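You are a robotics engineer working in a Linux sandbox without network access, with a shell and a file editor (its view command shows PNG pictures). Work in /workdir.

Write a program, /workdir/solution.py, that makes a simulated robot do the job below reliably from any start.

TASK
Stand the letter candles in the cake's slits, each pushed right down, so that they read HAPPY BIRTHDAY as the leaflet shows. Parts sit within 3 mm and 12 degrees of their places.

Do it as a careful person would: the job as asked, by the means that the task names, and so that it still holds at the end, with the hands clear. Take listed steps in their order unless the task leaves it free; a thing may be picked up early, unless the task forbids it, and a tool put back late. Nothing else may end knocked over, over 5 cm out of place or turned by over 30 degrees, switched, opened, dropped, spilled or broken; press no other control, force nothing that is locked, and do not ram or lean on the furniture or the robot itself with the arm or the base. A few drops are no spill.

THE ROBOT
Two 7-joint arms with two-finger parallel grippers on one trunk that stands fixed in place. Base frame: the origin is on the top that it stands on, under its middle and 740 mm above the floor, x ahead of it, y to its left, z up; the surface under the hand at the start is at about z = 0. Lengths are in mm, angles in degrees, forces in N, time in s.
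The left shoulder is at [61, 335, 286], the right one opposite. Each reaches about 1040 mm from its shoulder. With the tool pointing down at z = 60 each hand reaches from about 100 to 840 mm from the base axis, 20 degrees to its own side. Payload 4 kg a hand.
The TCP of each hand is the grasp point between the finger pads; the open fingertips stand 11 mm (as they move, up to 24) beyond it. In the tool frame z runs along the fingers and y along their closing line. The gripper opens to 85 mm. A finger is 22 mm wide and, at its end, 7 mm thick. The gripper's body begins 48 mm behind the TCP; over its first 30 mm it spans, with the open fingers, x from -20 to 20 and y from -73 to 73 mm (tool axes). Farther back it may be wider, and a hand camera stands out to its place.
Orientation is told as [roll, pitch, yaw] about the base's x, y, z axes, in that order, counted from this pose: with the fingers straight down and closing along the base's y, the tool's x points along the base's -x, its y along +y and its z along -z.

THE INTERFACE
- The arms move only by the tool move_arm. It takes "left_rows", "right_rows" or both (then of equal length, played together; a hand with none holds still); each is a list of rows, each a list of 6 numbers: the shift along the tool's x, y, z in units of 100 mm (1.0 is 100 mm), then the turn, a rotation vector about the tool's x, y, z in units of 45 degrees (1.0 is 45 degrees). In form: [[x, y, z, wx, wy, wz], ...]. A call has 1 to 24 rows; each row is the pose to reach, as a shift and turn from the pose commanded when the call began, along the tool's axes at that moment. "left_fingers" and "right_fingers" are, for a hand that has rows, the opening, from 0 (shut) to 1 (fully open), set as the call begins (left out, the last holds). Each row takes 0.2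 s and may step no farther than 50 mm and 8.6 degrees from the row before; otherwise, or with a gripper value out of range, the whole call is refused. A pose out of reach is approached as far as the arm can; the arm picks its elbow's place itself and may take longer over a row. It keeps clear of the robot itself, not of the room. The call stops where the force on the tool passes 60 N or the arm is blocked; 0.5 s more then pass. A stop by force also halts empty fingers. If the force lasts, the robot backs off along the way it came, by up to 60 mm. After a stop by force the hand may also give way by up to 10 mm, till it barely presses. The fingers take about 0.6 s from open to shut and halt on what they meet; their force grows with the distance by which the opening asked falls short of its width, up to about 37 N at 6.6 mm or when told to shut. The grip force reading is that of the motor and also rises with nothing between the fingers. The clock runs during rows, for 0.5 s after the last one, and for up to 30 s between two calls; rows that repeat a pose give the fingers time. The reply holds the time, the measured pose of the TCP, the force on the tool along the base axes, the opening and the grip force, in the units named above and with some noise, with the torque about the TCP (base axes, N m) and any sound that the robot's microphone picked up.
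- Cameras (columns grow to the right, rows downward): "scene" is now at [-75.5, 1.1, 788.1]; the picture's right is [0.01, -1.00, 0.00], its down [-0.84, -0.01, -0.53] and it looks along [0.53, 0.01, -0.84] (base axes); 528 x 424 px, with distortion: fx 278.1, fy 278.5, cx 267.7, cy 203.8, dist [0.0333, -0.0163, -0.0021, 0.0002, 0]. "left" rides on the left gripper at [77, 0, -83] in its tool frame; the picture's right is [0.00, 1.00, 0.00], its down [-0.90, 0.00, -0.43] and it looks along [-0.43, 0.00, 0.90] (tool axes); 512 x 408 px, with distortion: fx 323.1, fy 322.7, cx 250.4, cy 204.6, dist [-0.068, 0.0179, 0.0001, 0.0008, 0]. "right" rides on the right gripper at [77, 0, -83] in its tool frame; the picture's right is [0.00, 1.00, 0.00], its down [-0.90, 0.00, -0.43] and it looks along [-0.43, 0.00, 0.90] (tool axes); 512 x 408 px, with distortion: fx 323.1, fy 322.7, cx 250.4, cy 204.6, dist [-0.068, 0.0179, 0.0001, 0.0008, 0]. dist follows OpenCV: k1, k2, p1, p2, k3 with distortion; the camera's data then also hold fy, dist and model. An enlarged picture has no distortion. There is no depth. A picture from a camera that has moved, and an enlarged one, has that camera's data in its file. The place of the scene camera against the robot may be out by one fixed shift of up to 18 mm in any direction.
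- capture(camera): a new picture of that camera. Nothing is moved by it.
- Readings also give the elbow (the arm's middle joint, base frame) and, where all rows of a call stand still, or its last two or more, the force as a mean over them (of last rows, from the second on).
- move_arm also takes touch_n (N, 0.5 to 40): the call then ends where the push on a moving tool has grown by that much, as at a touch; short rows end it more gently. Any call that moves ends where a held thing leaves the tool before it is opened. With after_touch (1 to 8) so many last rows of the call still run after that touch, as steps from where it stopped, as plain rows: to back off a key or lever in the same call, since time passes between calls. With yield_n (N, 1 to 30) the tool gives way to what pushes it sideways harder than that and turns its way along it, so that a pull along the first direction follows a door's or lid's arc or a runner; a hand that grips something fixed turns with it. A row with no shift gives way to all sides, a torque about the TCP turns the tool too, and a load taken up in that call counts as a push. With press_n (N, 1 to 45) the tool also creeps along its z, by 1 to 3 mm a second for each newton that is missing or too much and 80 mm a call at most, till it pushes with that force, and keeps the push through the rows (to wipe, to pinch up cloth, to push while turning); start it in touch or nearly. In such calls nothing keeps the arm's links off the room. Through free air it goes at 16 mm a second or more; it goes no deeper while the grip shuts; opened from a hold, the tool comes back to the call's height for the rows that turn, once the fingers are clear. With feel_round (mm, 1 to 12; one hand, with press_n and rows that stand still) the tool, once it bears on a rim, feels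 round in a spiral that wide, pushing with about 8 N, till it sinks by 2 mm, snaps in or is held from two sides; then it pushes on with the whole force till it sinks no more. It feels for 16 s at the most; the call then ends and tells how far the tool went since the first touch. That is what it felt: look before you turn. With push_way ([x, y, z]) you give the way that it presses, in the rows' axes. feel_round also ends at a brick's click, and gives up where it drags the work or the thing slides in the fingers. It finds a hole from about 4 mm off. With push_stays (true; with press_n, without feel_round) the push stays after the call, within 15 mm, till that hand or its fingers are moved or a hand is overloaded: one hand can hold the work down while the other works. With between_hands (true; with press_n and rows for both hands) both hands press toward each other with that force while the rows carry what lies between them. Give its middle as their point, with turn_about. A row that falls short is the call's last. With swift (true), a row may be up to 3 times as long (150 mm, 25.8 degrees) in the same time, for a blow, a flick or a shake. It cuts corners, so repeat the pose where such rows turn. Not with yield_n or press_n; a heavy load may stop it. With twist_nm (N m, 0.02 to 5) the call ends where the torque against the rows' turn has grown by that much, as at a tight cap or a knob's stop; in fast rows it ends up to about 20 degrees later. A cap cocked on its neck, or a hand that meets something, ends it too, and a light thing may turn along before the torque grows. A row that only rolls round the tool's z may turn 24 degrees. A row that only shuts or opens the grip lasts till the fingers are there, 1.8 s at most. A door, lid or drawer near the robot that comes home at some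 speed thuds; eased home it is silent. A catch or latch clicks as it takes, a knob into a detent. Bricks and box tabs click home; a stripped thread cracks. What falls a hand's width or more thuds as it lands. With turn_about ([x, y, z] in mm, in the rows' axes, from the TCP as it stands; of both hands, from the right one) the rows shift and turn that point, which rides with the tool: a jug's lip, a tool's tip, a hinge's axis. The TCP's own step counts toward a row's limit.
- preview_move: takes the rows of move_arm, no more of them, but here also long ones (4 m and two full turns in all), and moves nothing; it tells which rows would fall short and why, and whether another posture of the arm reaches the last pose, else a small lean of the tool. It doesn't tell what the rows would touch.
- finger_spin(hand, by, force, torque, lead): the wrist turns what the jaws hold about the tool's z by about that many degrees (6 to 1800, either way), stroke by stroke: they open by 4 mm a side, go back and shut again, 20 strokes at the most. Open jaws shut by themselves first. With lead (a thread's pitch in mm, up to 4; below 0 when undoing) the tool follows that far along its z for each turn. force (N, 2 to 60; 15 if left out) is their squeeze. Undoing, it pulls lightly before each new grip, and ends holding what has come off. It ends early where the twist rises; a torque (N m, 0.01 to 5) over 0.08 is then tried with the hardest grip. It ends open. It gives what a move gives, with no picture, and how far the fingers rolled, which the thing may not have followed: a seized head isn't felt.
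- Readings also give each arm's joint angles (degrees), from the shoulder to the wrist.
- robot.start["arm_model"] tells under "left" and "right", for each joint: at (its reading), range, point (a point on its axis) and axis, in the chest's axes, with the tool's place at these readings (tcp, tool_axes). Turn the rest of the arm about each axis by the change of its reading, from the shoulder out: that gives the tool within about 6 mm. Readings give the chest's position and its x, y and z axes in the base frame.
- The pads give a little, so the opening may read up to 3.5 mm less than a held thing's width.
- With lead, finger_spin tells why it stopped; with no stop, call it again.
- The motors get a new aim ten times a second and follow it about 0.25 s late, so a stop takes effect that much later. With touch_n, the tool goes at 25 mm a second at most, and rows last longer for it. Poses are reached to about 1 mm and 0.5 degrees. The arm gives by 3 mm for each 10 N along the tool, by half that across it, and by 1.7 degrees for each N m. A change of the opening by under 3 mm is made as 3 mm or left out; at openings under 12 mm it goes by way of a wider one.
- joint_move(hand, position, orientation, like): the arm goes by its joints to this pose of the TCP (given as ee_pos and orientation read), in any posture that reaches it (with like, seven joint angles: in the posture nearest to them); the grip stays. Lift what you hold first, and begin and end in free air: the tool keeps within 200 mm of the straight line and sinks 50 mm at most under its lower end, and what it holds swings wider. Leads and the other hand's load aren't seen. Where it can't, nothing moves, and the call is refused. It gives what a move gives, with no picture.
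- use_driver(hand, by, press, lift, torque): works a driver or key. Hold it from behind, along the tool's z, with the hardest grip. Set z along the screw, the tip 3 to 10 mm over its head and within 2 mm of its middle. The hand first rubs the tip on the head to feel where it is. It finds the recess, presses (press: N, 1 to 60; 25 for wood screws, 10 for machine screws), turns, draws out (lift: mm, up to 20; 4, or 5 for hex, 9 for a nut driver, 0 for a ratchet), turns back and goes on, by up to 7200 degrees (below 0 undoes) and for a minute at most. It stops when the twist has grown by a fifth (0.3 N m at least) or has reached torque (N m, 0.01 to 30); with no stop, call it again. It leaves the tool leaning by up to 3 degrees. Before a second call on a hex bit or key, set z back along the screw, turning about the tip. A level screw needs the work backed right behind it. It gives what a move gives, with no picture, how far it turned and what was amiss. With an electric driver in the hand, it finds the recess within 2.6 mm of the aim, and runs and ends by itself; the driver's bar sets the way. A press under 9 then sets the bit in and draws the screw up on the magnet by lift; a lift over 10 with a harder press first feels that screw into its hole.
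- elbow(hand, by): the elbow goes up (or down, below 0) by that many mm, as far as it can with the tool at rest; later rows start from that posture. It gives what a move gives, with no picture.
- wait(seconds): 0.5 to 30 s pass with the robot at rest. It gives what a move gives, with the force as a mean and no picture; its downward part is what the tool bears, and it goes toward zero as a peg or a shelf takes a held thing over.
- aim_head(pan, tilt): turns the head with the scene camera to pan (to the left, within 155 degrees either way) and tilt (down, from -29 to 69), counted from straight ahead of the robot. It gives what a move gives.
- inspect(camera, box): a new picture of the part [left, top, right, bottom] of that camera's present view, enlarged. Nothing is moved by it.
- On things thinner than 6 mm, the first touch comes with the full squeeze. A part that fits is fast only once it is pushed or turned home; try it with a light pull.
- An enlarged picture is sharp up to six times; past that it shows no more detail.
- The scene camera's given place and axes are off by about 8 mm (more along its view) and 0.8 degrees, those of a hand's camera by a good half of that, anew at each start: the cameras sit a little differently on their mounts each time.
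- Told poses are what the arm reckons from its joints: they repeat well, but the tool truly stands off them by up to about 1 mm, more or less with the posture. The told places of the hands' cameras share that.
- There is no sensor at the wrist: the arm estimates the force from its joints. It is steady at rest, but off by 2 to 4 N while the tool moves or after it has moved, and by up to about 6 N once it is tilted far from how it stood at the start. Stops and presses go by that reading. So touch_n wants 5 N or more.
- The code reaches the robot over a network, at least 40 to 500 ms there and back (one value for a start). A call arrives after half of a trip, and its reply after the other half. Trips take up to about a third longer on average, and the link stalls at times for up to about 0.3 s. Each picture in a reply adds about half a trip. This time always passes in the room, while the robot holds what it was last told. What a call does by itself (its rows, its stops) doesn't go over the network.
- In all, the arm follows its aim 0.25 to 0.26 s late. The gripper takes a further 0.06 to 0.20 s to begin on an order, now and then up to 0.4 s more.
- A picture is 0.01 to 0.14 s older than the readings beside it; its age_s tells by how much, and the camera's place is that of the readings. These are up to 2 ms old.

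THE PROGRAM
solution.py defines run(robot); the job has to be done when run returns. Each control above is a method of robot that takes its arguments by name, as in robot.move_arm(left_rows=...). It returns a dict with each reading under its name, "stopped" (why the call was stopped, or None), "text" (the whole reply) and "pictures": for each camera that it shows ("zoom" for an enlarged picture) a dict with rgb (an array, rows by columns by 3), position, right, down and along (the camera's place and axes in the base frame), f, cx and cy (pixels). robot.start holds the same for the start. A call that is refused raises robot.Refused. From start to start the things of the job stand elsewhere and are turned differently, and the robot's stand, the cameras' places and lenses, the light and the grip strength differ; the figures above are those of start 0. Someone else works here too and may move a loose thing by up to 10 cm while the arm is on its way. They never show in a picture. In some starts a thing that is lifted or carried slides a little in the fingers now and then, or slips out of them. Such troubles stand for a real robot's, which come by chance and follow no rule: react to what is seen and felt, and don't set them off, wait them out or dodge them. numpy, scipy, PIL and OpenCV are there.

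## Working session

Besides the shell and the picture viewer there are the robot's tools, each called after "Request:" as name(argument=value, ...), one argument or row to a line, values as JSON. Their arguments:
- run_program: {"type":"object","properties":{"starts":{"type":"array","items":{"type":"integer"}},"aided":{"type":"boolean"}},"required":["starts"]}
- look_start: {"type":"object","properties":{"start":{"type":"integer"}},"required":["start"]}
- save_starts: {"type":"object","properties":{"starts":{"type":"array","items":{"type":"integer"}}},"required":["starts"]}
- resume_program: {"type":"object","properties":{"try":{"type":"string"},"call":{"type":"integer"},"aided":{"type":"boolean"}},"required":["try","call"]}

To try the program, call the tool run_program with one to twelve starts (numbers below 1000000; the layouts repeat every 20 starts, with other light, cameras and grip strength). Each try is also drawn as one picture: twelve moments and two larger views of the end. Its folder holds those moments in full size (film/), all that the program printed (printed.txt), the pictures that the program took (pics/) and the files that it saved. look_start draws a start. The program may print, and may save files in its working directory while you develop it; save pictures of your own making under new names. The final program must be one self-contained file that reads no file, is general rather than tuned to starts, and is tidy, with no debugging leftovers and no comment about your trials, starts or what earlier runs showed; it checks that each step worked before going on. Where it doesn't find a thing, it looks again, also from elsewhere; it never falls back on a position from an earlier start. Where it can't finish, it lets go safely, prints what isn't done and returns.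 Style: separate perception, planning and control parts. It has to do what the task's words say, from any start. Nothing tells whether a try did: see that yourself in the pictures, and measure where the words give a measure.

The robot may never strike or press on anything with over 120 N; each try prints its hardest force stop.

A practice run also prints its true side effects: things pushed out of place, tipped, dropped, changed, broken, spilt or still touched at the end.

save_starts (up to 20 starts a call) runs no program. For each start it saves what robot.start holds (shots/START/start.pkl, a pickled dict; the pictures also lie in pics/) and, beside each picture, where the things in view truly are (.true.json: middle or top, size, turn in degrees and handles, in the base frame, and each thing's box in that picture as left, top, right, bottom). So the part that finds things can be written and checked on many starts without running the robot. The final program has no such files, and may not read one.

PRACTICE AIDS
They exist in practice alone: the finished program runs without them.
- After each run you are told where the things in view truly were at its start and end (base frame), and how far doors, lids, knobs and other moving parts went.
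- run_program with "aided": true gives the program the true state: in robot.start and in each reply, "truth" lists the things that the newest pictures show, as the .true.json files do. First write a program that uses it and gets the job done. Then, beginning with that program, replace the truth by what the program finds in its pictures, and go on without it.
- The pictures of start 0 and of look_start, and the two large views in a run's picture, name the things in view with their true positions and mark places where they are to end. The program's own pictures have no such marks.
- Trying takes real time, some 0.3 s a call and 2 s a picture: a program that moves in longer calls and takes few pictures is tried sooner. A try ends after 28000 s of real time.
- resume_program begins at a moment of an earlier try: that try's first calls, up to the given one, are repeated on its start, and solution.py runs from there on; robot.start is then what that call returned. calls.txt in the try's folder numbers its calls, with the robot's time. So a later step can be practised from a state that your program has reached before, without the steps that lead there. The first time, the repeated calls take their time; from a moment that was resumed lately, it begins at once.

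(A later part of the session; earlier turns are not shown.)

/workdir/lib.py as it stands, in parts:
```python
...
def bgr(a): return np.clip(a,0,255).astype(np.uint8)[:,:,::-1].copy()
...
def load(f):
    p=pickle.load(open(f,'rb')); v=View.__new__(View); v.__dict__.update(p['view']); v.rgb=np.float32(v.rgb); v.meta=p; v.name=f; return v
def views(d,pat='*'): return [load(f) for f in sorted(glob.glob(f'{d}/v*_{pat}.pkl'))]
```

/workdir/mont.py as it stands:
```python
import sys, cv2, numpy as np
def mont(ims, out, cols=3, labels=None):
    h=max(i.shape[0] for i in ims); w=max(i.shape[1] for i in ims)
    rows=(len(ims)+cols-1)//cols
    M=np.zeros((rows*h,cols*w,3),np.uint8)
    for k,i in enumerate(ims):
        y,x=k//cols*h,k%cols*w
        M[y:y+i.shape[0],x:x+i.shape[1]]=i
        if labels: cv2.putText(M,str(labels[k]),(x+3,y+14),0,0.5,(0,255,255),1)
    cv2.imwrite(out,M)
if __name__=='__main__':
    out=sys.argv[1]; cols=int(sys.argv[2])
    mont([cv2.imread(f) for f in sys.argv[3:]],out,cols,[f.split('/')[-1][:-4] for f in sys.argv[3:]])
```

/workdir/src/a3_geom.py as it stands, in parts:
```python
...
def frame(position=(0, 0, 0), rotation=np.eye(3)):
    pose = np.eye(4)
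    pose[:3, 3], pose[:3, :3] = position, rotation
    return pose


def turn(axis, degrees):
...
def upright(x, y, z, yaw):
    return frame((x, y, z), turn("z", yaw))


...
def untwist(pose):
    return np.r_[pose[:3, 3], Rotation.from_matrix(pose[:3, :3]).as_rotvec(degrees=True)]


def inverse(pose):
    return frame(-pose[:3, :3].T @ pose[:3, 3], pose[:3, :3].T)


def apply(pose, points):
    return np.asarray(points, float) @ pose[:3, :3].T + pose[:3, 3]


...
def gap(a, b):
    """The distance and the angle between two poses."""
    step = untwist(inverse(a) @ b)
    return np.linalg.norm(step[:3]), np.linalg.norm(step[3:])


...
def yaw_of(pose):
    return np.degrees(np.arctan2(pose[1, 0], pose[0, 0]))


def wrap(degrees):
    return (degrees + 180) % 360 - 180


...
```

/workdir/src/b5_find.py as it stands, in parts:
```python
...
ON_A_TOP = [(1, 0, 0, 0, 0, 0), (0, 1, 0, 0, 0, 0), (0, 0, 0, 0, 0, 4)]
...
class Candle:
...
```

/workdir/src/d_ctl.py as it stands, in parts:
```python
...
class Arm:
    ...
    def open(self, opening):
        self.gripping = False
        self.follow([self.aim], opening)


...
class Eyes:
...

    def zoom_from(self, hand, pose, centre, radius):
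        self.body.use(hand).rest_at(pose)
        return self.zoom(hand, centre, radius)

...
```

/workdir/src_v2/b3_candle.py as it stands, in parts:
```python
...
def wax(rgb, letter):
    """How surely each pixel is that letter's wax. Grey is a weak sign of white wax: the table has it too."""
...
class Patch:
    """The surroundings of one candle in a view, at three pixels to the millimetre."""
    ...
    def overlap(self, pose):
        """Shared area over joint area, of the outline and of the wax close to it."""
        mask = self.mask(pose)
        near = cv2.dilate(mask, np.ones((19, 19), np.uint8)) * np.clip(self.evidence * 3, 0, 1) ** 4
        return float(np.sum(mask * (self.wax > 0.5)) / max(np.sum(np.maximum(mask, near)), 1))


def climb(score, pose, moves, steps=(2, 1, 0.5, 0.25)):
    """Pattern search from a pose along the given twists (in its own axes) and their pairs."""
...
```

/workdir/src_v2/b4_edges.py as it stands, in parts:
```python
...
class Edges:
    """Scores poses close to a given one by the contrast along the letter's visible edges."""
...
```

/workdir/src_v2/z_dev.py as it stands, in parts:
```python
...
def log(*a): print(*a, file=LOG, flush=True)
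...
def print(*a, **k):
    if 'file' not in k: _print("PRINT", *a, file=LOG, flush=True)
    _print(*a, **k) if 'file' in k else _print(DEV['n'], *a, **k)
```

View /workdir/runs/020_start11/film.png

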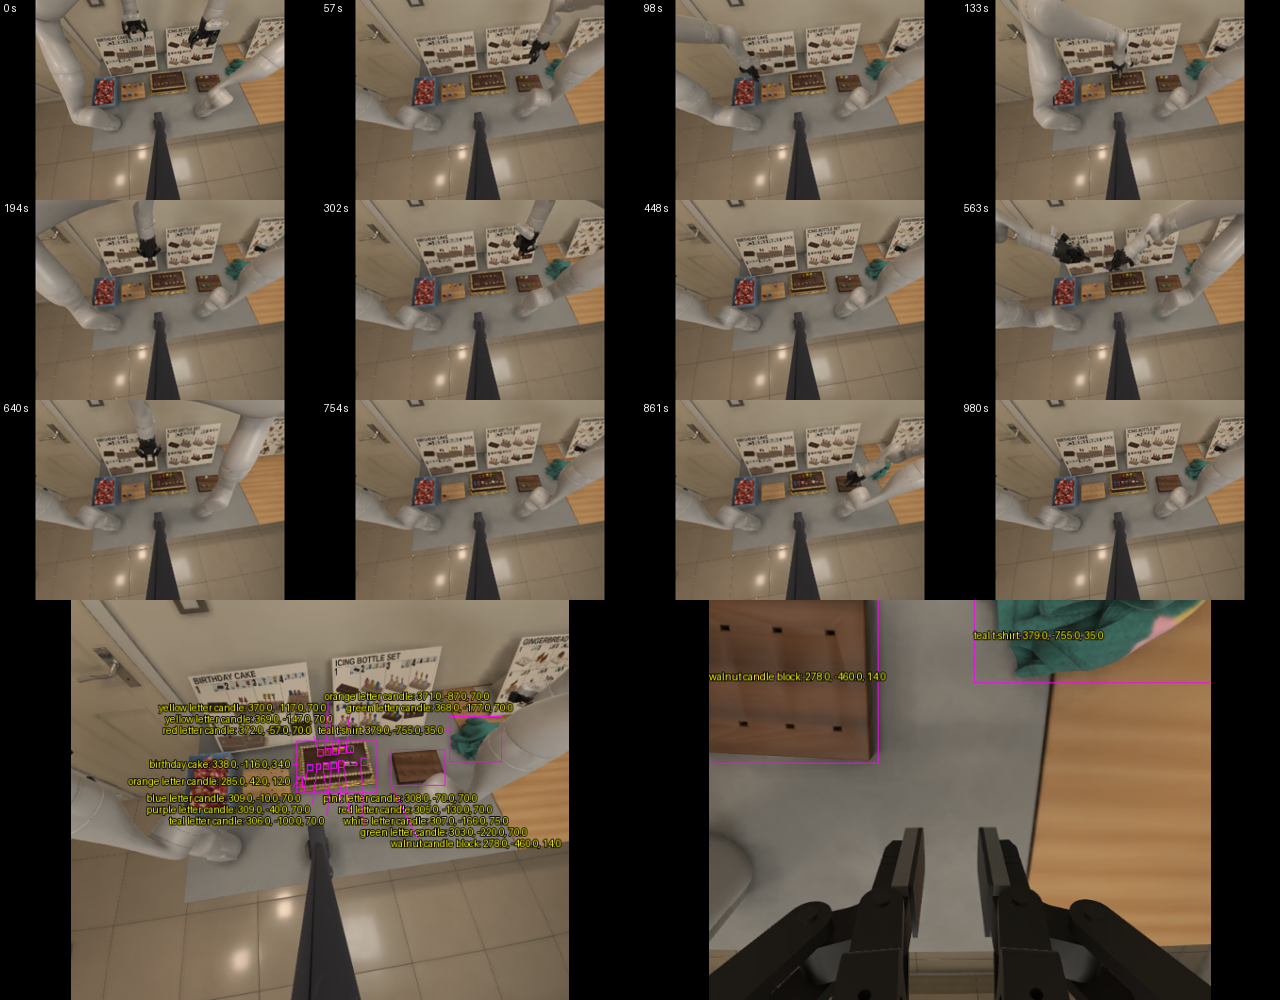

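```bash
cd /workdir && cat > t47.py <<'E'
from lib import *
d='runs/020_start11'
ims=[]
for n in ('v429_spot_cake','v435_examine','v434_examine','v483_deliver'):
    v=load(f'{d}/{n}.pkl'); im=bgr(v.rgb); ims.append(cv2.resize(im,(640,int(640*im.shape[0]/im.shape[1]))))
    print(n,[(t['centre'],t.get('tilt'),t.get('yaw')) for t in v.meta['truth'] if 'white letter' in t['name']])
h=max(i.shape[0] for i in ims)
ims=[np.pad(i,((0,h-i.shape[0]),(0,0),(0,0))) for i in ims]
cv2.imwrite('my/d11.png',np.vstack([np.hstack(ims[:2]),np.hstack(ims[2:])]))
E
python t47.py; grep -h "read_slit 10\|fit_in_slit D" runs/*/log.txt | sort | uniq | awk '{print $2,$4,$5,$6,$7}' | head -80
```

```text
v429_spot_cake [([307.0, -164.0, 75.0], 90, 61.0)]
v435_examine [([307.0, -164.0, 75.0], 90, 61.0)]
v434_examine [([307.0, -164.0, 75.0], 90, 61.0)]
v483_deliver [([307.0, -166.0, 75.0], 90, 126.0)]
fit_in_slit q=0.98 h=0.5  
fit_in_slit q=0.97 h=0.8  
fit_in_slit q=0.87 h=2.0  
fit_in_slit q=0.88 h=0.5  
fit_in_slit q=0.74 h=0.3  
fit_in_slit q=0.88 h=-0.5  
fit_in_slit q=0.61 h=0.5  
fit_in_slit q=0.95 h=2.5  
fit_in_slit q=0.99 h=0.5  
fit_in_slit q=0.99 h=1.0  
fit_in_slit q=0.97 h=0.5  
fit_in_slit q=0.96 h=-0.5  
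fit_in_slit q=0.86 h=-0.0  
fit_in_slit q=0.96 h=-0.3  
fit_in_slit q=0.92 h=0.5  
fit_in_slit q=0.87 h=0.7  
fit_in_slit q=0.92 h=0.0  
fit_in_slit q=0.96 h=0.5  
fit_in_slit q=0.94 h=-0.0  
fit_in_slit q=0.97 h=-0.0  
fit_in_slit q=0.95 h=-1.0  
fit_in_slit q=0.94 h=0.8  
fit_in_slit q=0.85 h=-0.0  
fit_in_slit q=0.78 h=1.0  
read_slit D q=0.85 h=1.2 
fit_in_slit q=0.95 h=0.5  
read_slit D q=0.98 h=0.5 
read_slit D q=0.90 h=1.0 
read_slit D q=0.95 h=0.5 
read_slit D q=0.90 h=0.5 
read_slit D q=0.97 h=0.7 
read_slit D q=0.79 h=-0.0 
read_slit D q=0.88 h=1.0 
read_slit D q=0.94 h=-0.0 
read_slit D q=0.94 h=0.7 
read_slit D q=0.92 h=0.7 
read_slit D q=0.93 h=-0.0 
read_slit D q=0.97 h=0.7 
read_slit D q=0.97 h=0.7 
read_slit D q=0.93 h=1.0 
read_slit D q=0.94 h=1.2 
read_slit D q=0.98 h=0.2 
read_slit D q=0.98 h=0.8 
read_slit D q=0.94 h=-0.0 
read_slit D q=0.92 h=1.0 
read_slit D q=0.96 h=0.5 
read_slit survey D q=0.97 h=0.7
read_slit survey D q=0.94 h=0.7
read_slit survey D q=0.92 h=1.2
read_slit D q=0.94 h=-0.0 
read_slit D q=0.98 h=0.5 
read_slit examine D q=0.97 h=0.8
read_slit examine D q=0.91 h=0.7
read_slit examine D q=0.94 h=0.7
read_slit D q=0.92 h=0.7 
fit_in_slit q=0.88 h=-0.5  
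read_slit survey D q=0.62 h=-4.0
read_slit examine D q=0.59 h=-2.5
fit_in_slit q=0.83 h=1.0  
fit_in_slit q=0.96 h=2.5  
read_slit survey D q=0.94 h=0.0
fit_in_slit q=0.92 h=0.2  
read_slit D q=0.93 h=1.0 
read_slit D q=0.93 h=1.0 
read_slit survey D q=0.95 h=0.0
read_slit D q=0.94 h=0.2 
read_slit survey D q=0.93 h=0.7
read_slit survey D q=0.99 h=0.5
read_slit survey D q=0.69 h=-4.0
read_slit survey D q=0.95 h=0.0
read_slit survey D q=0.94 h=0.2
read_slit D q=0.94 h=1.0 
read_slit survey D q=0.93 h=0.7
read_slit survey D q=0.95 h=0.0
read_slit D q=0.94 h=-0.2 
read_slit survey D q=0.94 h=0.7
read_slit D q=0.92 h=1.2 
read_slit survey D q=0.95 h=0.0
read_slit survey D q=0.94 h=1.2
```

View /workdir/my/d11.png

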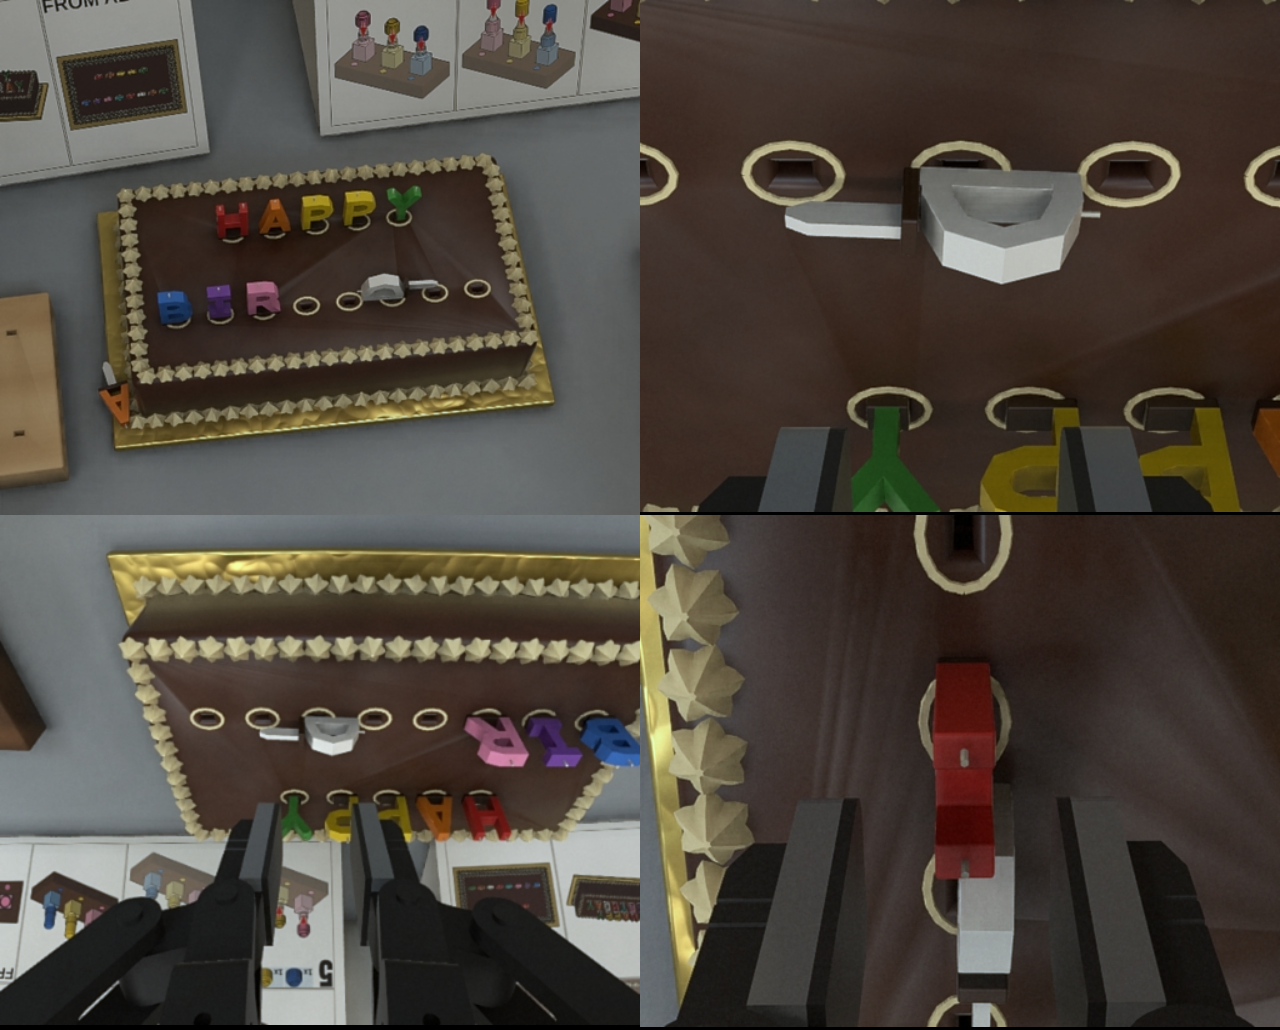

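```bash
cd /workdir && python - <<'E'
import re,glob,collections
import numpy as np
S=collections.defaultdict(list)
for f in sorted(glob.glob('runs/01[4-9]_*/log.txt')+glob.glob('runs/02*/log.txt')):
    for l in open(f):
        m=re.search(r'read_slit (\d+) (\w+) (\w) q=([\d.]+) h=(-?[\d.]+)',l)
        if m: S[m[2]].append((float(m[4]),float(m[5]),m[3],f[5:16],m[1]))
        m=re.search(r'fit_in_slit (\w) q=([\d.]+) h=(-?[\d.]+)',l)
        if m: S['after'].append((float(m[2]),float(m[3]),m[1],f[5:16]))
for k,v in S.items():
    print(k,len(v)); print('  lowq',sorted(v)[:14]); print('  lowh',sorted(v,key=lambda a:a[1])[:8]); print('  hih',sorted(v,key=lambda a:-a[1])[:8])
E
sed -n '/letting go of A/,+45p' runs/020_start11/log.txt | cut -c1-220
```

```text
after 128
  lowq [(0.5, 4.0, 'I', '018_start2/'), (0.66, 0.2, 'I', '014_start21'), (0.67, -0.5, 'H', '020_start19'), (0.67, 0.2, 'I', '020_start8/'), (0.69, -0.5, 'I', '014_start20'), (0.8, -0.0, 'H', '014_start21'), (0.8, 1.3, 'P', '019_start0/'), (0.81, 0.0, 'P', '014_start20'), (0.81, 2.0, 'I', '020_start19'), (0.82, 0.5, 'I', '018_start2/'), (0.82, 0.7, 'P', '020_start11'), (0.82, 3.0, 'Y', '014_start20'), (0.83, -0.5, 'B', '020_start19'), (0.83, 0.0, 'P', '020_start19')]
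  lowh [(0.9, -2.3, 'I', '017_start0/'), (0.94, -0.8, 'H', '014_start20'), (0.94, -0.8, 'Y', '014_start20'), (0.91, -0.8, 'A', '014_start20'), (0.92, -0.5, 'I', '014_start20'), (0.69, -0.5, 'I', '014_start20'), (0.9, -0.5, 'A', '014_start20'), (0.94, -0.5, 'P', '017_start0/')]
  hih [(0.5, 4.0, 'I', '018_start2/'), (0.82, 3.0, 'Y', '014_start20'), (0.85, 3.0, 'T', '014_start21'), (0.89, 3.0, 'Y', '014_start21'), (0.87, 3.0, 'B', '019_start2/'), (0.9, 2.8, 'B', '014_start20'), (0.91, 2.7, 'I', '020_start11'), (0.9, 2.7, 'T', '020_start11')]
survey 500
  lowq [(0.62, -4.0, 'D', '020_start11', '10'), (0.64, -0.0, 'A', '014_start20', '1'), (0.69, -4.0, 'D', '020_start11', '10'), (0.7, 0.7, 'R', '014_start20', '7'), (0.71, 6.5, 'I', '018_start2/', '6'), (0.72, 0.5, 'H', '014_start20', '9'), (0.74, -0.3, 'A', '014_start20', '11'), (0.74, 0.7, 'I', '014_start20', '6'), (0.78, -0.8, 'H', '020_start11', '0'), (0.78, -0.5, 'H', '020_start11', '0'), (0.79, -0.5, 'H', '020_start11', '0'), (0.79, -0.5, 'H', '020_start11', '0'), (0.79, -0.2, 'H', '014_start21', '0'), (0.79, -0.2, 'H', '017_start0/', '0')]
  lowh [(0.62, -4.0, 'D', '020_start11', '10'), (0.69, -4.0, 'D', '020_start11', '10'), (0.78, -0.8, 'H', '020_start11', '0'), (0.88, -0.8, 'H', '020_start11', '9'), (0.81, -0.8, 'H', '020_start8/', '0'), (0.82, -0.8, 'H', '020_start8/', '0'), (0.9, -0.5, 'Y', '014_start20', '12'), (0.93, -0.5, 'T', '014_start21', '8')]
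  hih [(0.71, 6.5, 'I', '018_start2/', '6'), (0.79, 1.2, 'B', '014_start20', '5'), (0.92, 1.2, 'D', '014_start21', '10'), (0.94, 1.2, 'D', '018_start2/', '10'), (0.97, 1.2, 'B', '020_start19', '5'), (0.91, 1.2, 'Y', '020_start19', '4'), (0.91, 1.2, 'Y', '020_start19', '4'), (0.86, 1.0, 'P', '014_start20', '2')]
examine 41
  lowq [(0.59, -2.5, 'D', '020_start11', '10'), (0.74, 6.0, 'I', '018_start2/', '6'), (0.81, 0.7, 'A', '014_start21', '11'), (0.87, 0.5, 'T', '014_start20', '8'), (0.88, 0.5, 'H', '014_start21', '9'), (0.89, 0.0, 'H', '014_start20', '0'), (0.89, 0.3, 'Y', '014_start20', '4'), (0.89, 0.5, 'H', '014_start20', '9'), (0.89, 0.7, 'I', '014_start20', '6'), (0.9, -0.0, 'A', '014_start20', '1'), (0.9, 0.5, 'I', '014_start20', '6'), (0.9, 0.5, 'R', '014_start20', '7'), (0.91, 0.7, 'D', '014_start20', '10'), (0.92, 0.3, 'P', '014_start20', '2')]
  lowh [(0.59, -2.5, 'D', '020_start11', '10'), (0.89, 0.0, 'H', '014_start20', '0'), (0.9, -0.0, 'A', '014_start20', '1'), (0.92, 0.3, 'P', '014_start20', '2'), (0.92, 0.3, 'P', '014_start20', '3'), (0.89, 0.3, 'Y', '014_start20', '4'), (0.94, 0.3, 'P', '014_start20', '2'), (0.94, 0.3, 'H', '014_start21', '0')]
  hih [(0.74, 6.0, 'I', '018_start2/', '6'), (0.95, 1.0, 'Y', '014_start20', '12'), (0.94, 1.0, 'A', '014_start21', '1'), (0.92, 0.8, 'A', '014_start20', '11'), (0.93, 0.8, 'Y', '014_start20', '12'), (0.94, 0.8, 'H', '014_start20', '0'), (0.96, 0.8, 'T', '014_start20', '8'), (0.93, 0.8, 'A', '014_start20', '11')]
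PRINT dev: letting go of A [311.1  41.2  44.8]
94 move_arm left t=153.9 [310.9, 40.9, 179.6] [0.0, -5.1, 89.5] J[52, 21, 0, 106, 4, 57, 37] F[0.6, 0.5, -0.2] g=26.1  heard: thud
95 move_arm left t=154.9 [310.9, 40.9, 179.6] [0.0, -5.1, 89.5] J[52, 21, 0, 106, 4, 57, 37] F[0.6, 0.5, -0.3] g=0.0 
PRINT Looking again: the candle is not in the fingers.
96 joint_move left t=158.2 [350.0, 368.0, 206.5] [0.3, -2.5, 134.9] J[-3, 7, 3, 120, 2, 55, 50] F[-0.2, 0.4, -0.6] g=0.0 
97 joint_move left t=161.4 [224.9, 624.7, 230.2] [0.0, 0.1, 179.9] J[-60, 9, 1, 112, 0, 59, 62] F[0.9, -0.5, 0.0] g=0.0 
   @99 find_cake (337.0,-117.1,62.5 y-91.9) [ 7 24 24 24 24 24 24 24 24 24 24 24 24]
   @99 find_cake (331.4,-116.8,62.8 y88.1) [4 4 4 4 4 0 2 4 4 4 3 1 0]
   @99 read_slit 0 survey H q=0.79 h=-0.5
   @100 find_blocks (294.2,177.7,27.8 y-92.0) (276.1,-454.0,27.8 y-92.0) (528.5,46.0,27.8 y-68.0)
   @101 find_standing P0.94(336.5,198.1,27.8 y-92.0) R0.94(336.3,154.1,27.8 y-92.0) Y0.93(336.4,110.0,27.8 y-92.0) B0.91(256.4,197.8,27.8 y-92.0) H0.88(256.0,242.0,27.8 y-92.0)
   @102 find_standing P0.95(323.3,-397.7,27.8 y-92.0) I0.95(317.1,-485.5,27.8 y-92.0) T0.94(243.3,-392.1,27.8 y-92.0) Y0.93(240.3,-436.3,27.8 y-92.0) A0.89(314.8,-530.1,27.8 y-92.0) D0.76(320.1,-441.9,27.8 y-92.0)
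   @105 fallen_spots A [[328.0, -545.0, 18.0]] true [([285.0, 41.0, 12.0], 90, -80.0), ([316.0, -528.0, 34.0], 0, -94.0)]
   @105 fallen_spots A [[271.0, 38.0, 18.0]] true [([285.0, 41.0, 12.0], 90, -80.0), ([316.0, -528.0, 34.0], 0, -94.0)]
   @105 fallen_spots A [] true [([285.0, 41.0, 12.0], 90, -80.0), ([316.0, -528.0, 34.0], 0, -94.0)]
106 joint_move left t=168.2 [350.1, 342.3, 203.8] [-2.4, -5.0, 90.9] J[-4, 4, -7, 124, 8, 50, 81] F[0.3, 0.9, 0.6] g=0.0 
107 joint_move left t=171.9 [242.6, 37.8, 179.8] [0.2, -9.9, -0.1] J[64, 12, -2, 120, 14, 44, 104] F[0.8, 1.7, -0.6] g=0.0 
108 move_arm left t=173.1 [242.6, 37.9, 179.8] [0.1, -9.9, -0.1] J[64, 12, -2, 120, 14, 44, 104] F[0.8, 1.7, -0.5] g=0.0 
110 joint_move left t=178.2 [275.5, 10.3, 179.8] [0.0, -9.8, 99.9] J[59, 25, 0, 100, 4, 64, 19] F[0.1, 0.1, -0.9] g=0.0 
111 move_arm left t=179.3 [275.5, 10.2, 179.9] [0.0, -9.8, 99.8] J[59, 25, 0, 100, 4, 64, 20] F[0.2, 0.1, -0.9] g=0.0 
113 joint_move left t=183.9 [297.3, 47.5, 179.9] [0.1, -9.9, -160.1] J[42, 20, 0, 109, -11, 56, -56] F[-0.8, 0.9, 0.7] g=0.0 
114 move_arm left t=185.1 [297.3, 47.5, 180.0] [0.1, -9.9, -160.2] J[42, 20, 0, 108, -11, 56, -56] F[-0.9, 0.9, 0.7] g=0.0 
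   @115 fit_fallen A q=0.27 centre [283.6  42.7  10.1] up [-0.6 -0.2 -0.8] true [([285.0, 41.0, 12.0], 90, -80.0), ([316.0, -528.0, 34.0], 0, -94.0)]
116 joint_move left t=190.5 [329.6, 299.8, 330.1] [0.0, 0.0, 179.9] J[7, -5, 1, 107, 0, 78, -6] F[-0.2, 0.8, -0.9] g=0.0 
   @117 fallen_spots A [[276.0, 45.0, 18.0]] true [([285.0, 41.0, 12.0], 90, -80.0), ([316.0, -528.0, 34.0], 0, -94.0)]
118 joint_move left t=193.6 [329.9, -0.7, 329.9] [-0.1, 0.1, 179.9] J[50, 16, -1, 83, 0, 81, -51] F[-0.2, 1.8, -0.3] g=0.0 
   @119 fallen_spots A [[276.0, 42.0, 18.0]] true [([285.0, 41.0, 12.0], 90, -80.0), ([316.0, -528.0, 34.0], 0, -94.0)]
120 joint_move left t=202.7 [329.7, 299.7, 330.2] [-0.1, 0.2, 60.2] J[8, -5, 2, 107, 0, 78, 114] F[0.2, -0.2, -0.3] g=0.0 
   @121 fallen_spots A [] true [([285.0, 41.0, 12.0], 90, -80.0), ([316.0, -528.0, 34.0], 0, -94.0)]
122 joint_move left t=206.5 [225.0, 624.8, 230.0] [0.0, -0.2, 180.0] J[-59, 9, 2, 112, 0, 59, 61] F[1.4, 0.5, 0.3] g=0.0 
123 joint_move right t=210.6 [330.1, -300.3, 330.0] [-0.1, 0.2, -179.9] J[2, -5, -3, 107, 0, 78, -5] F[0.5, -1.2, -0.3] g=25.7 
   @124 fallen_spots A [[309.0, -539.0, 18.0]] true [([285.0, 41.0, 12.0], 90, -80.0), ([316.0, -528.0, 34.0], 0, -94.0)]
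125 joint_move right t=213.7 [330.1, 0.8, 329.6] [0.1, 0.1, -179.9] J[50, 16, -1, 83, 0, 81, -51] F[3.1, -0.3, -0.2] g=25.7 
   @126 fallen_spots A [[276.0, 39.0, 18.0]] true [([285.0, 41.0, 12.0], 90, -80.0), ([316.0, -528.0, 34.0], 0, -94.0)]
127 joint_move right t=222.8 [329.9, -300.4, 329.8] [-0.1, -0.2, -60.1] J[8, -5, 2, 107, 0, 78, 113] F[1.6, 0.1, -0.9] g=25.7 
   @128 fallen_spots A [[315.0, -542.0, 18.0]] true [([285.0, 41.0, 12.0], 90, -80.0), ([316.0, -528.0, 34.0], 0, -94.0)]
   @128 plan_move ===== 1 A right side 1 lean -0
PRINT dev: cake belief moved 12 -2
129 joint_move right t=232.0 [314.8, -530.0, 179.7] [0.0, -0.2, 87.9] J[-37, 12, 2, 119, -1, 49, -53] F[1.5, 0.7, 1.5] g=25.7 
   @130 fit_standing A q=0.96 (314.9,-527.6,27.8 y-93.5) moved [-2.5 -0.1 -1.5]
131 move_arm right t=233.5 [314.6, -527.3, 98.3] [0.1, 0.1, 86.6] J[-36, 22, 3, 126, -2, 32, -54] F[0.9, 0.3, 1.4] g=25.7 
   @132 fit_standing A q=0.95 (315.2,-527.9,27.8 y-94.1) moved [ 0.2  0.4 -0.6]
133 move_arm right t=235.7 [314.9, -528.0, 59.8] [0.2, 0.1, 86.1] J[-36, 28, 3, 128, -3, 24, -53] F[1.1, 0.6, 2.5] g=25.7 
134 move_arm right t=236.8 [314.9, -528.0, 59.9] [0.2, 0.1, 86.1] J[-36, 28, 3, 128, -3, 24, -53] F[1.8, 0.4, 2.7] g=7.9 
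135 move_arm right t=238.0 [314.8, -528.0, 73.8] [0.2, 0.1, 86.1] J[-36, 26, 3, 128, -2, 27, -53] F[1.3, 0.1, -0.3] g=7.9 
137 move_arm right t=239.6 [315.0, -527.8, 180.4] [0.2, 0.1, 86.1] J[-34, 12, 5, 120, -1, 49, -55] F[0.6, 0.1, -0.9] g=7.9 
```

```bash
cd /workdir && cat > t47.py <<'E'
from lib import *
d='runs/020_start11'
ims=[];ws=[]
for v in views(d,'zoom_from')[:3]:
    im=bgr(v.rgb); ims.append(cv2.resize(im,(426,426))); ws.append(cv2.resize(bgr(np.repeat(255*wax(v.rgb,'A')[...,None],3,2)),(426,426)))
    print(v.name)
cv2.imwrite('my/d11.png',np.vstack([np.hstack(ims),np.hstack(ws)]))
E
python t47.py
```

```text
runs/020_start11/v109_zoom_from.pkl
runs/020_start11/v112_zoom_from.pkl
runs/020_start11/v115_zoom_from.pkl
```

View /workdir/my/d11.png

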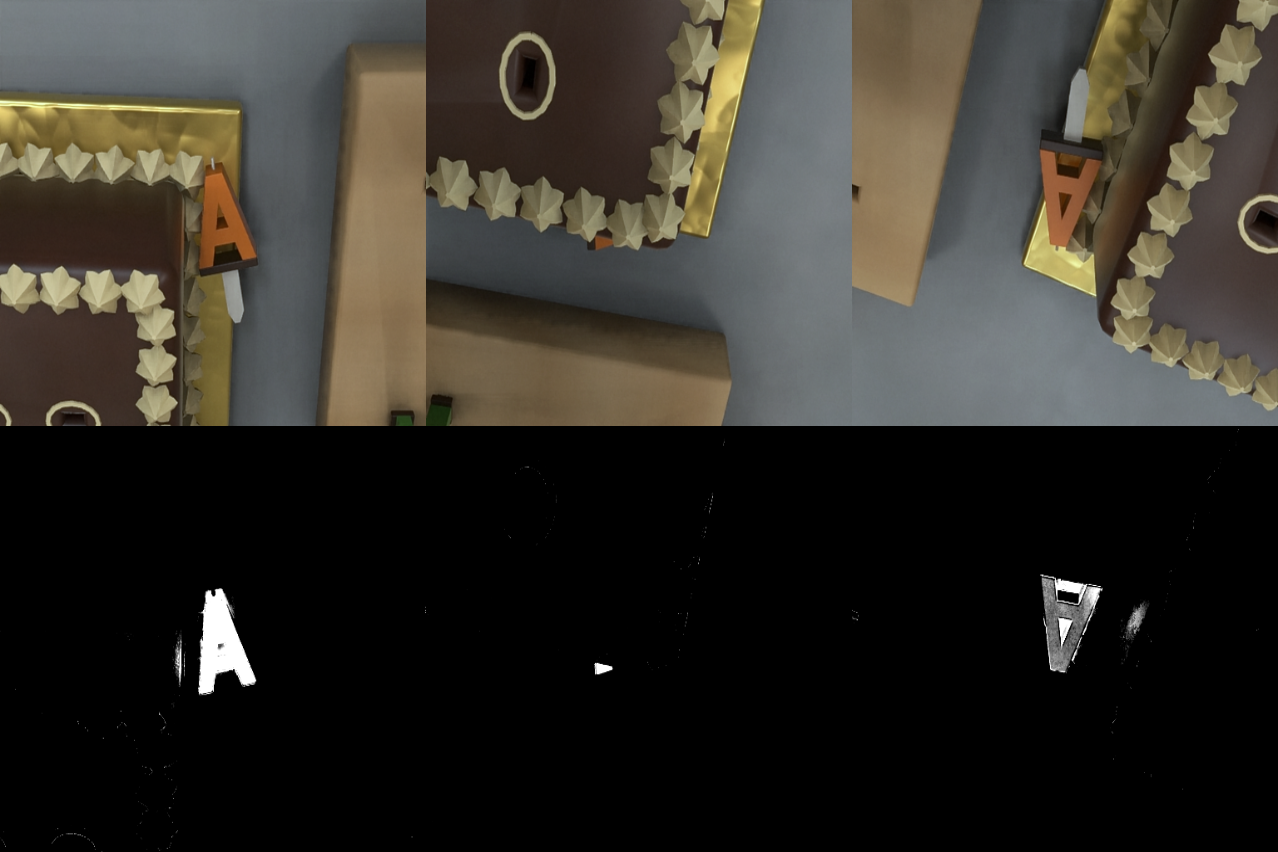

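```bash
cd /workdir && grep -n "PRINT\|fit_standing D\|fit_fallen D\|plan_rescue" runs/020_start8/log.txt | cut -c1-200
```

```text
97:PRINT dev: block belief moved 14 -5
124:PRINT Looking again: the P is not where it stood.
137:PRINT dev: cake belief moved 82 -1
148:PRINT Looking again: the slit for the P is not where it was.
161:PRINT dev: letting go of P [287.  -14.5  58.1]
164:PRINT Looking again: the candle is not in the fingers.
189:   @168 plan_rescue ('right', array([  0.4,  -2. , -14. ])) 14
225:PRINT dev: cake belief moved 55 -4
237:PRINT Looking again: the slit for the P is not where it was.
275:PRINT dev: letting go of R [271.3 155.3  35.2]
278:PRINT Looking again: the candle is not in the fingers.
302:   @266 plan_rescue ('left', array([ -2.,   0., -14.])) 14
389:   @348 fit_standing D q=0.99 (268.0,-362.1,27.8 y-86.5) moved [-0.3  0.1  1.5]
391:   @350 fit_standing D q=0.98 (268.0,-362.4,27.8 y-86.5) moved [0.2 0.  0. ]
397:PRINT dev: letting go of D [ 256.2 -265.    42.5]
400:PRINT Looking again: the candle is not in the fingers.
426:   @378 fit_fallen D q=0.63 centre [ 266.6 -257.1   15.5] up [-0.2  0.8  0.6] true [([264.0, -257.0, 12.0], 67, -74.0)]
429:   @380 plan_rescue ('left', array([-1.6,  0.2, 12.8])) 19.17003436439512
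469:   @413 fit_fallen D q=0.62 centre [241.9 169.6  38.2] up [-0. -1. -0.] true [([242.0, 171.0, 39.0], 90, -95.0)]
472:   @415 plan_rescue ('right', array([ -2.,   0., -14.])) 14
486:   @427 fit_standing D q=0.89 (319.8,25.6,253.6 y-90.2) moved [ 0.3 -0.6  0. ]
488:   @429 fit_standing D q=0.95 (322.2,26.2,253.0 y-71.3) moved [-0.9  2.4 13.5]
490:PRINT Looking again: the D is not where it stood.
541:   @467 fit_fallen D q=0.63 centre [241.  176.1  37.9] up [-0. -1. -0.] true [([242.0, 177.0, 39.0], 90, -95.0)]
544:   @469 plan_rescue ('right', array([ -2.,  -0., -14.])) 14
558:   @481 fit_standing D q=0.90 (319.7,25.5,254.0 y-89.8) moved [ 0.4 -0.2 -0. ]
560:   @483 fit_standing D q=0.95 (321.9,26.3,253.2 y-73.7) moved [-1.1  2.2 11.5]
562:PRINT Looking again: the D is not where it stood.
613:   @521 fit_fallen D q=0.62 centre [241.1 176.6  38.5] up [-0. -1.  0.] true [([242.0, 178.0, 39.0], 90, -95.0)]
616:   @523 plan_rescue ('right', array([ -2.,  -0., -14.])) 14
630:   @535 fit_standing D q=0.89 (320.1,26.6,253.1 y-90.7) moved [-1.2 -0.8 -0.5]
632:   @537 fit_standing D q=0.94 (322.0,27.1,252.6 y-72.0) moved [-0.6  2.  13.4]
634:PRINT Looking again: the D is not where it stood.
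727:PRINT dev: block belief moved 37 -6
732:PRINT Looking again: the A is not where it stood.
815:PRINT Not done: D (slit 11).
```

```bash
cd /workdir && cat > t47.py <<'E'
from lib import *
d='runs/020_start8'
ims=[]
for n in ('v427_sight','v429_sight','v481_sight','v483_sight'):
    v=load(f'{d}/{n}.pkl'); im=bgr(v.rgb); ims.append(cv2.resize(im,(500,500)))
    print(n,[(t['centre'],t.get('tilt'),t.get('yaw')) for t in v.meta['truth'] if 'white letter' in t['name']])
cv2.imwrite('my/d11.png',np.vstack([np.hstack(ims[:2]),np.hstack(ims[2:])]))
E
python t47.py; sed -n 470,492p runs/020_start8/log.txt | cut -c1-200
```

```text
v427_sight [([320.0, 28.0, 257.0], 43, -90.0)]
v429_sight [([320.0, 28.0, 257.0], 43, -90.0)]
v481_sight [([320.0, 27.0, 257.0], 44, -90.0)]
v483_sight [([320.0, 27.0, 257.0], 44, -90.0)]
414 joint_move left t=798.8 [224.9, 625.0, 230.5] [0.0, 0.1, 180.0] J[-58, 9, 3, 112, -1, 59, 62] F[0.1, -1.2, -1.2] g=22.4 
   @415 find_blocks (243.9,227.5,27.8 y-92.0) (225.2,-380.2,27.8 y-88.0)
   @415 plan_rescue ('right', array([ -2.,   0., -14.])) 14
416 joint_move right t=803.8 [349.7, -292.7, 216.8] [-0.2, 0.2, -136.1] J[0, 5, -7, 120, 0, 55, 36] F[-0.7, -1.3, 2.1] g=22.4 
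417 joint_move right t=806.4 [350.0, -59.7, 214.0] [-0.1, 0.1, -114.4] J[41, 18, -2, 104, 0, 59, 22] F[0.4, -0.4, 1.2] g=22.4 
418 joint_move right t=808.6 [242.6, 188.9, 179.4] [0.1, 0.5, -92.5] J[70, 38, 0, 76, 0, 66, 17] F[1.4, -1.4, 2.6] g=22.4 
419 move_arm right t=810.0 [242.9, 188.8, 105.4] [0.1, 0.5, -92.5] J[70, 43, -1, 81, 0, 55, 17] F[2.0, 0.3, 0.8] g=14.3 
420 move_arm right t=815.3 [242.4, 189.3, 74.7] [0.1, 0.5, -92.5] J[70, 46, -1, 83, 1, 51, 16] F[0.9, 0.8, 0.4] g=14.3 
421 move_arm right t=818.1 [242.7, 189.5, 60.9] [0.1, 0.5, -92.5] J[70, 47, -1, 83, 1, 49, 16] F[1.0, 0.4, 2.3] g=14.3 
422 move_arm right t=819.1 [242.6, 189.4, 60.7] [0.1, 0.5, -92.5] J[70, 47, -1, 83, 1, 49, 16] F[1.1, 0.3, 2.4] g=2.3 
   @422 plan_lay_down (242.3,182.5,38.7 y-92.0) up [-0. -1. -0.]
423 move_arm right t=820.6 [242.6, 190.0, 180.1] [0.1, 0.6, -92.5] J[70, 38, 0, 76, 0, 66, 17] F[0.3, 0.1, 0.8] g=2.3 
424 joint_move right t=829.4 [320.0, 0.1, 260.0] [-0.2, 0.0, 89.8] J[53, 18, 1, 94, 0, 68, -142] F[0.4, -0.4, 0.9] g=2.3 
425 move_arm right t=831.9 [320.5, 0.2, 259.5] [-0.1, -44.9, 90.1] J[7, 9, -18, 126, -63, 43, -67] F[-0.4, -1.3, 2.2] g=2.3 
   @425 plan_move ===== 10 D left side -1 lean 10
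426 joint_move left t=838.5 [319.7, 129.2, 352.1] [0.4, -55.6, -90.3] J[-26, 1, -14, 124, -55, 79, -55] F[-2.7, -0.9, 1.0] g=22.4 
   @427 fit_standing D q=0.89 (319.8,25.6,253.6 y-90.2) moved [ 0.3 -0.6  0. ]
428 move_arm left t=840.0 [319.6, 77.6, 302.0] [0.5, -55.5, -90.4] J[-19, 7, -19, 130, -63, 64, -50] F[-1.2, 0.1, 1.0] g=26.5 
   @429 fit_standing D q=0.95 (322.2,26.2,253.0 y-71.3) moved [-0.9  2.4 13.5]
430 move_arm left t=841.2 [319.6, 129.6, 351.7] [0.6, -55.4, -90.3] J[-25, 1, -13, 124, -55, 79, -55] F[-1.9, 0.2, -0.4] g=26.5 
PRINT Looking again: the D is not where it stood.
431 joint_move right t=846.2 [350.4, -314.3, 228.1] [-25.4, -5.3, 140.1] J[-21, 1, 4, 129, -33, 54, 4] F[-0.5, 0.6, 0.2] g=2.3 
432 joint_move right t=849.9 [224.7, -625.0, 230.0] [-0.1, 0.0, 179.8] J[-60, 9, 2, 112, 0, 59, 61] F[-1.3, 0.8, 2.1] g=2.3 
```

View /workdir/my/d11.png

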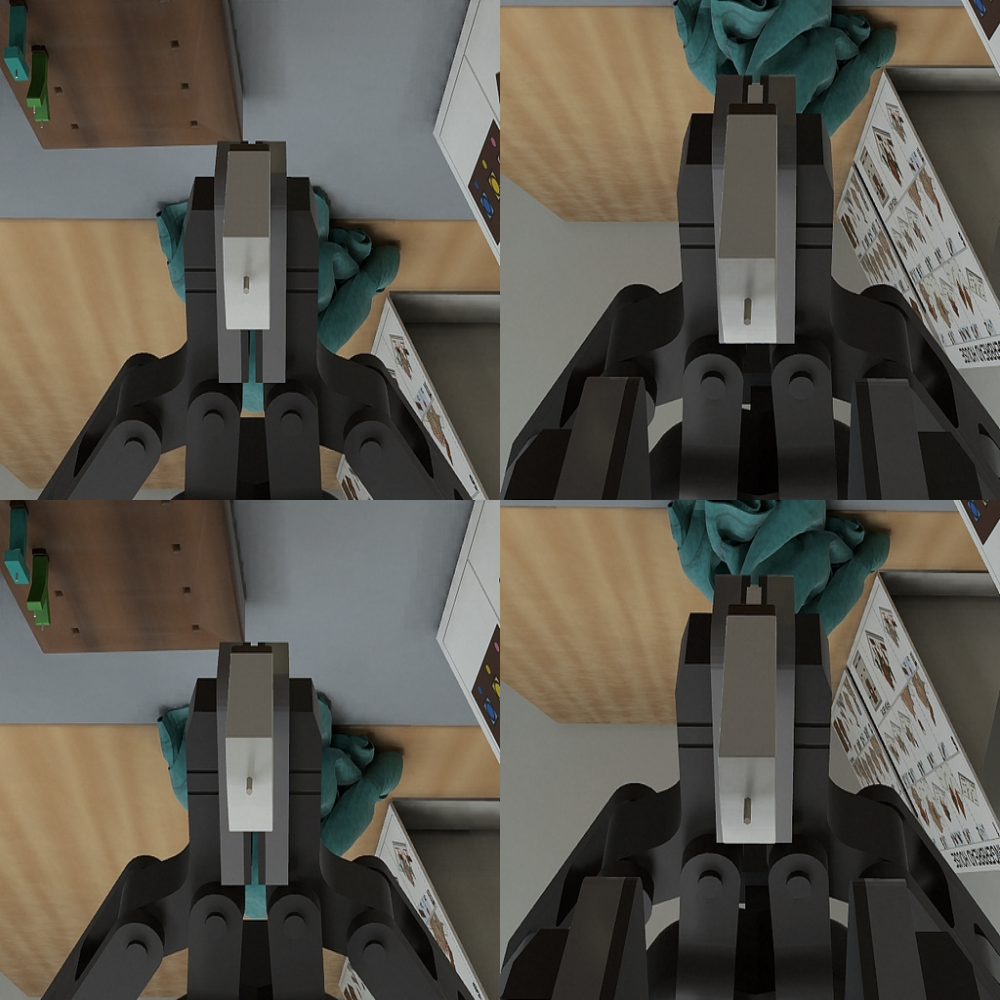

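```bash
cd /workdir && cp -r src src_v3 && cat edit.py && cat > t48.py <<'E'
from lib import *
import re
def new_fit(view, candle, span):
    patch = Patch(view, candle.letter, candle.pose, 24 + span)
    shifts = np.arange(-span, span + 1, 3)
    start = max((candle.pose @ frame((x, y, 0)) for x in shifts for y in shifts), key=patch.score)
    rough = climb(patch.score, start, ON_A_TOP)[1]
    edges = Edges(view, candle.letter, rough)
    starts=[candle.pose, *(rough @ frame((x, 0, 0)) for x in (0, -1.5, 1.5, -3, 3))]
    fits = [climb(edges.score, s, ON_A_TOP, (0.5, 0.25, 0.12)) for s in starts]
    return max(fits[1:], key=lambda fit: fit[0]), fits[0], patch.overlap(rough)
n=0
for d in sorted(glob.glob('runs/01[49]_*')+glob.glob('runs/020_*')):
    for l in open(d+'/log.txt'):
        m=re.search(r'@(\d+) fit_standing (\w) q=([\d.]+) \((-?[\d.]+),(-?[\d.]+),(-?[\d.]+) y(-?[\d.]+)\) moved \[(.*)\]',l)
        if not m: continue
        v=load(f'{d}/v{int(m[1]):03d}_sight.pkl'); c,r=v.meta['args']; span=int(r-28)
        z=float(m[6]); mv=np.array(m[8].split(),float)
        if z>100:
            if m[2]!='D': continue
            R=turn('z',-90)@turn('y',-45); 
            R=min([turn('z',-90)@turn('y',s) for s in (45,-45)],key=lambda R:np.linalg.norm(c-R[:,2]*16-np.array([float(m[4]),float(m[5]),z])))
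            prior=frame(c-R[:,2]*16,R)
        else: prior=upright(*c[:2],z,float(m[7])-mv[2])
        a,b,q=new_fit(v,Candle(m[2],prior),span); n+=1
        if b[0]>a[0] and (gap(a[1],b[1])[0]>0.5 or gap(a[1],b[1])[1]>1.5) or z>100:
            t=[t for t in v.meta['truth'] or [] if 'letter' in t['name'] and np.linalg.norm(t['centre']-c)<25]
            print(d[5:],m[1],m[2],span,f'q{q:.2f}',f'old {a[0]:.3f}',untwist(inverse(prior)@a[1])[[0,1,5]],f'prior {b[0]:.3f}',untwist(inverse(prior)@b[1])[[0,1,5]],t and (apply(inverse(prior),t[0]['centre']),wrap(t[0]['yaw']-yaw_of(prior))))
print(n)
E
time python t48.py
```

```text
def sub(p,*pairs):
    p='/workdir/src/'+p; s=open(p).read()
    for a,b in pairs:
        assert s.count(a)==1,(p,a,s.count(a))
        s=s.replace(a,b)
    open(p,'w').write(s)
def between(p,a,b,new):
    p='/workdir/src/'+p; s=open(p).read(); i=s.index(a); j=s.index(b,i)
    open(p,'w').write(s[:i]+new+s[j:])
019_start6 528 T 3 q0.50 old 0.092 [ 5.6  11.08 45.  ] prior 0.095 [ 0.45 -1.63  1.96] []
019_start6 613 T 3 q0.48 old 0.288 [-10.16   3.23  17.52] prior 0.417 [0.78 2.03 0.48] []
020_start11 342 R 9 q0.00 old 0.046 [-7.86  1.65 10.  ] prior 0.053 [ 0.27 -0.02  5.  ] []
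020_start8 115 P 9 q0.00 old 0.060 [13.24 -0.88  3.48] prior 0.199 [1.84 4.04 2.  ] (array([  2.18, -20.69,   6.2 ]), np.float64(3.0))
020_start8 427 D 9 q0.90 old 0.632 [ 0.13 -0.57  0.  ] prior 0.625 [ 0.12 -0.5   0.48] (array([ 1.02, -0.33,  4.12]), np.float64(0.0))
020_start8 429 D 3 q0.94 old 0.494 [-0.71 -0.21 -0.52] prior 0.493 [-0.87 -0.25 -0.52] (array([0.77, 0.25, 4.12]), np.float64(0.0))
020_start8 481 D 9 q0.89 old 0.645 [ 0.38 -0.23  0.04] prior 0.643 [ 0.37 -0.26  0.  ] (array([1.49, 0.13, 3.21]), np.float64(0.0))
020_start8 483 D 3 q0.94 old 0.376 [-1.17  2.3  12.  ] prior 0.479 [-0.75  0.12  0.  ] (array([1.11, 0.36, 3.21]), np.float64(0.0))
020_start8 535 D 9 q0.90 old 0.677 [-1.17 -0.77 -0.48] prior 0.676 [-1.12 -0.75 -0.48] (array([ 0.66, -0.89,  3.75]), np.float64(0.0))
020_start8 537 D 3 q0.94 old 0.438 [-2.26 -0.4  -0.48] prior 0.520 [-0.62 -0.38 -0.52] (array([ 1.83, -0.13,  3.75]), np.float64(0.0))
020_start8 615 A 9 q0.00 old 0.010 [-62.95   2.38   5.  ] prior 0.058 [0.34 1.27 1.  ] []
251
real	0m32.730s
user	0m27.120s
sys	0m0.919s
```

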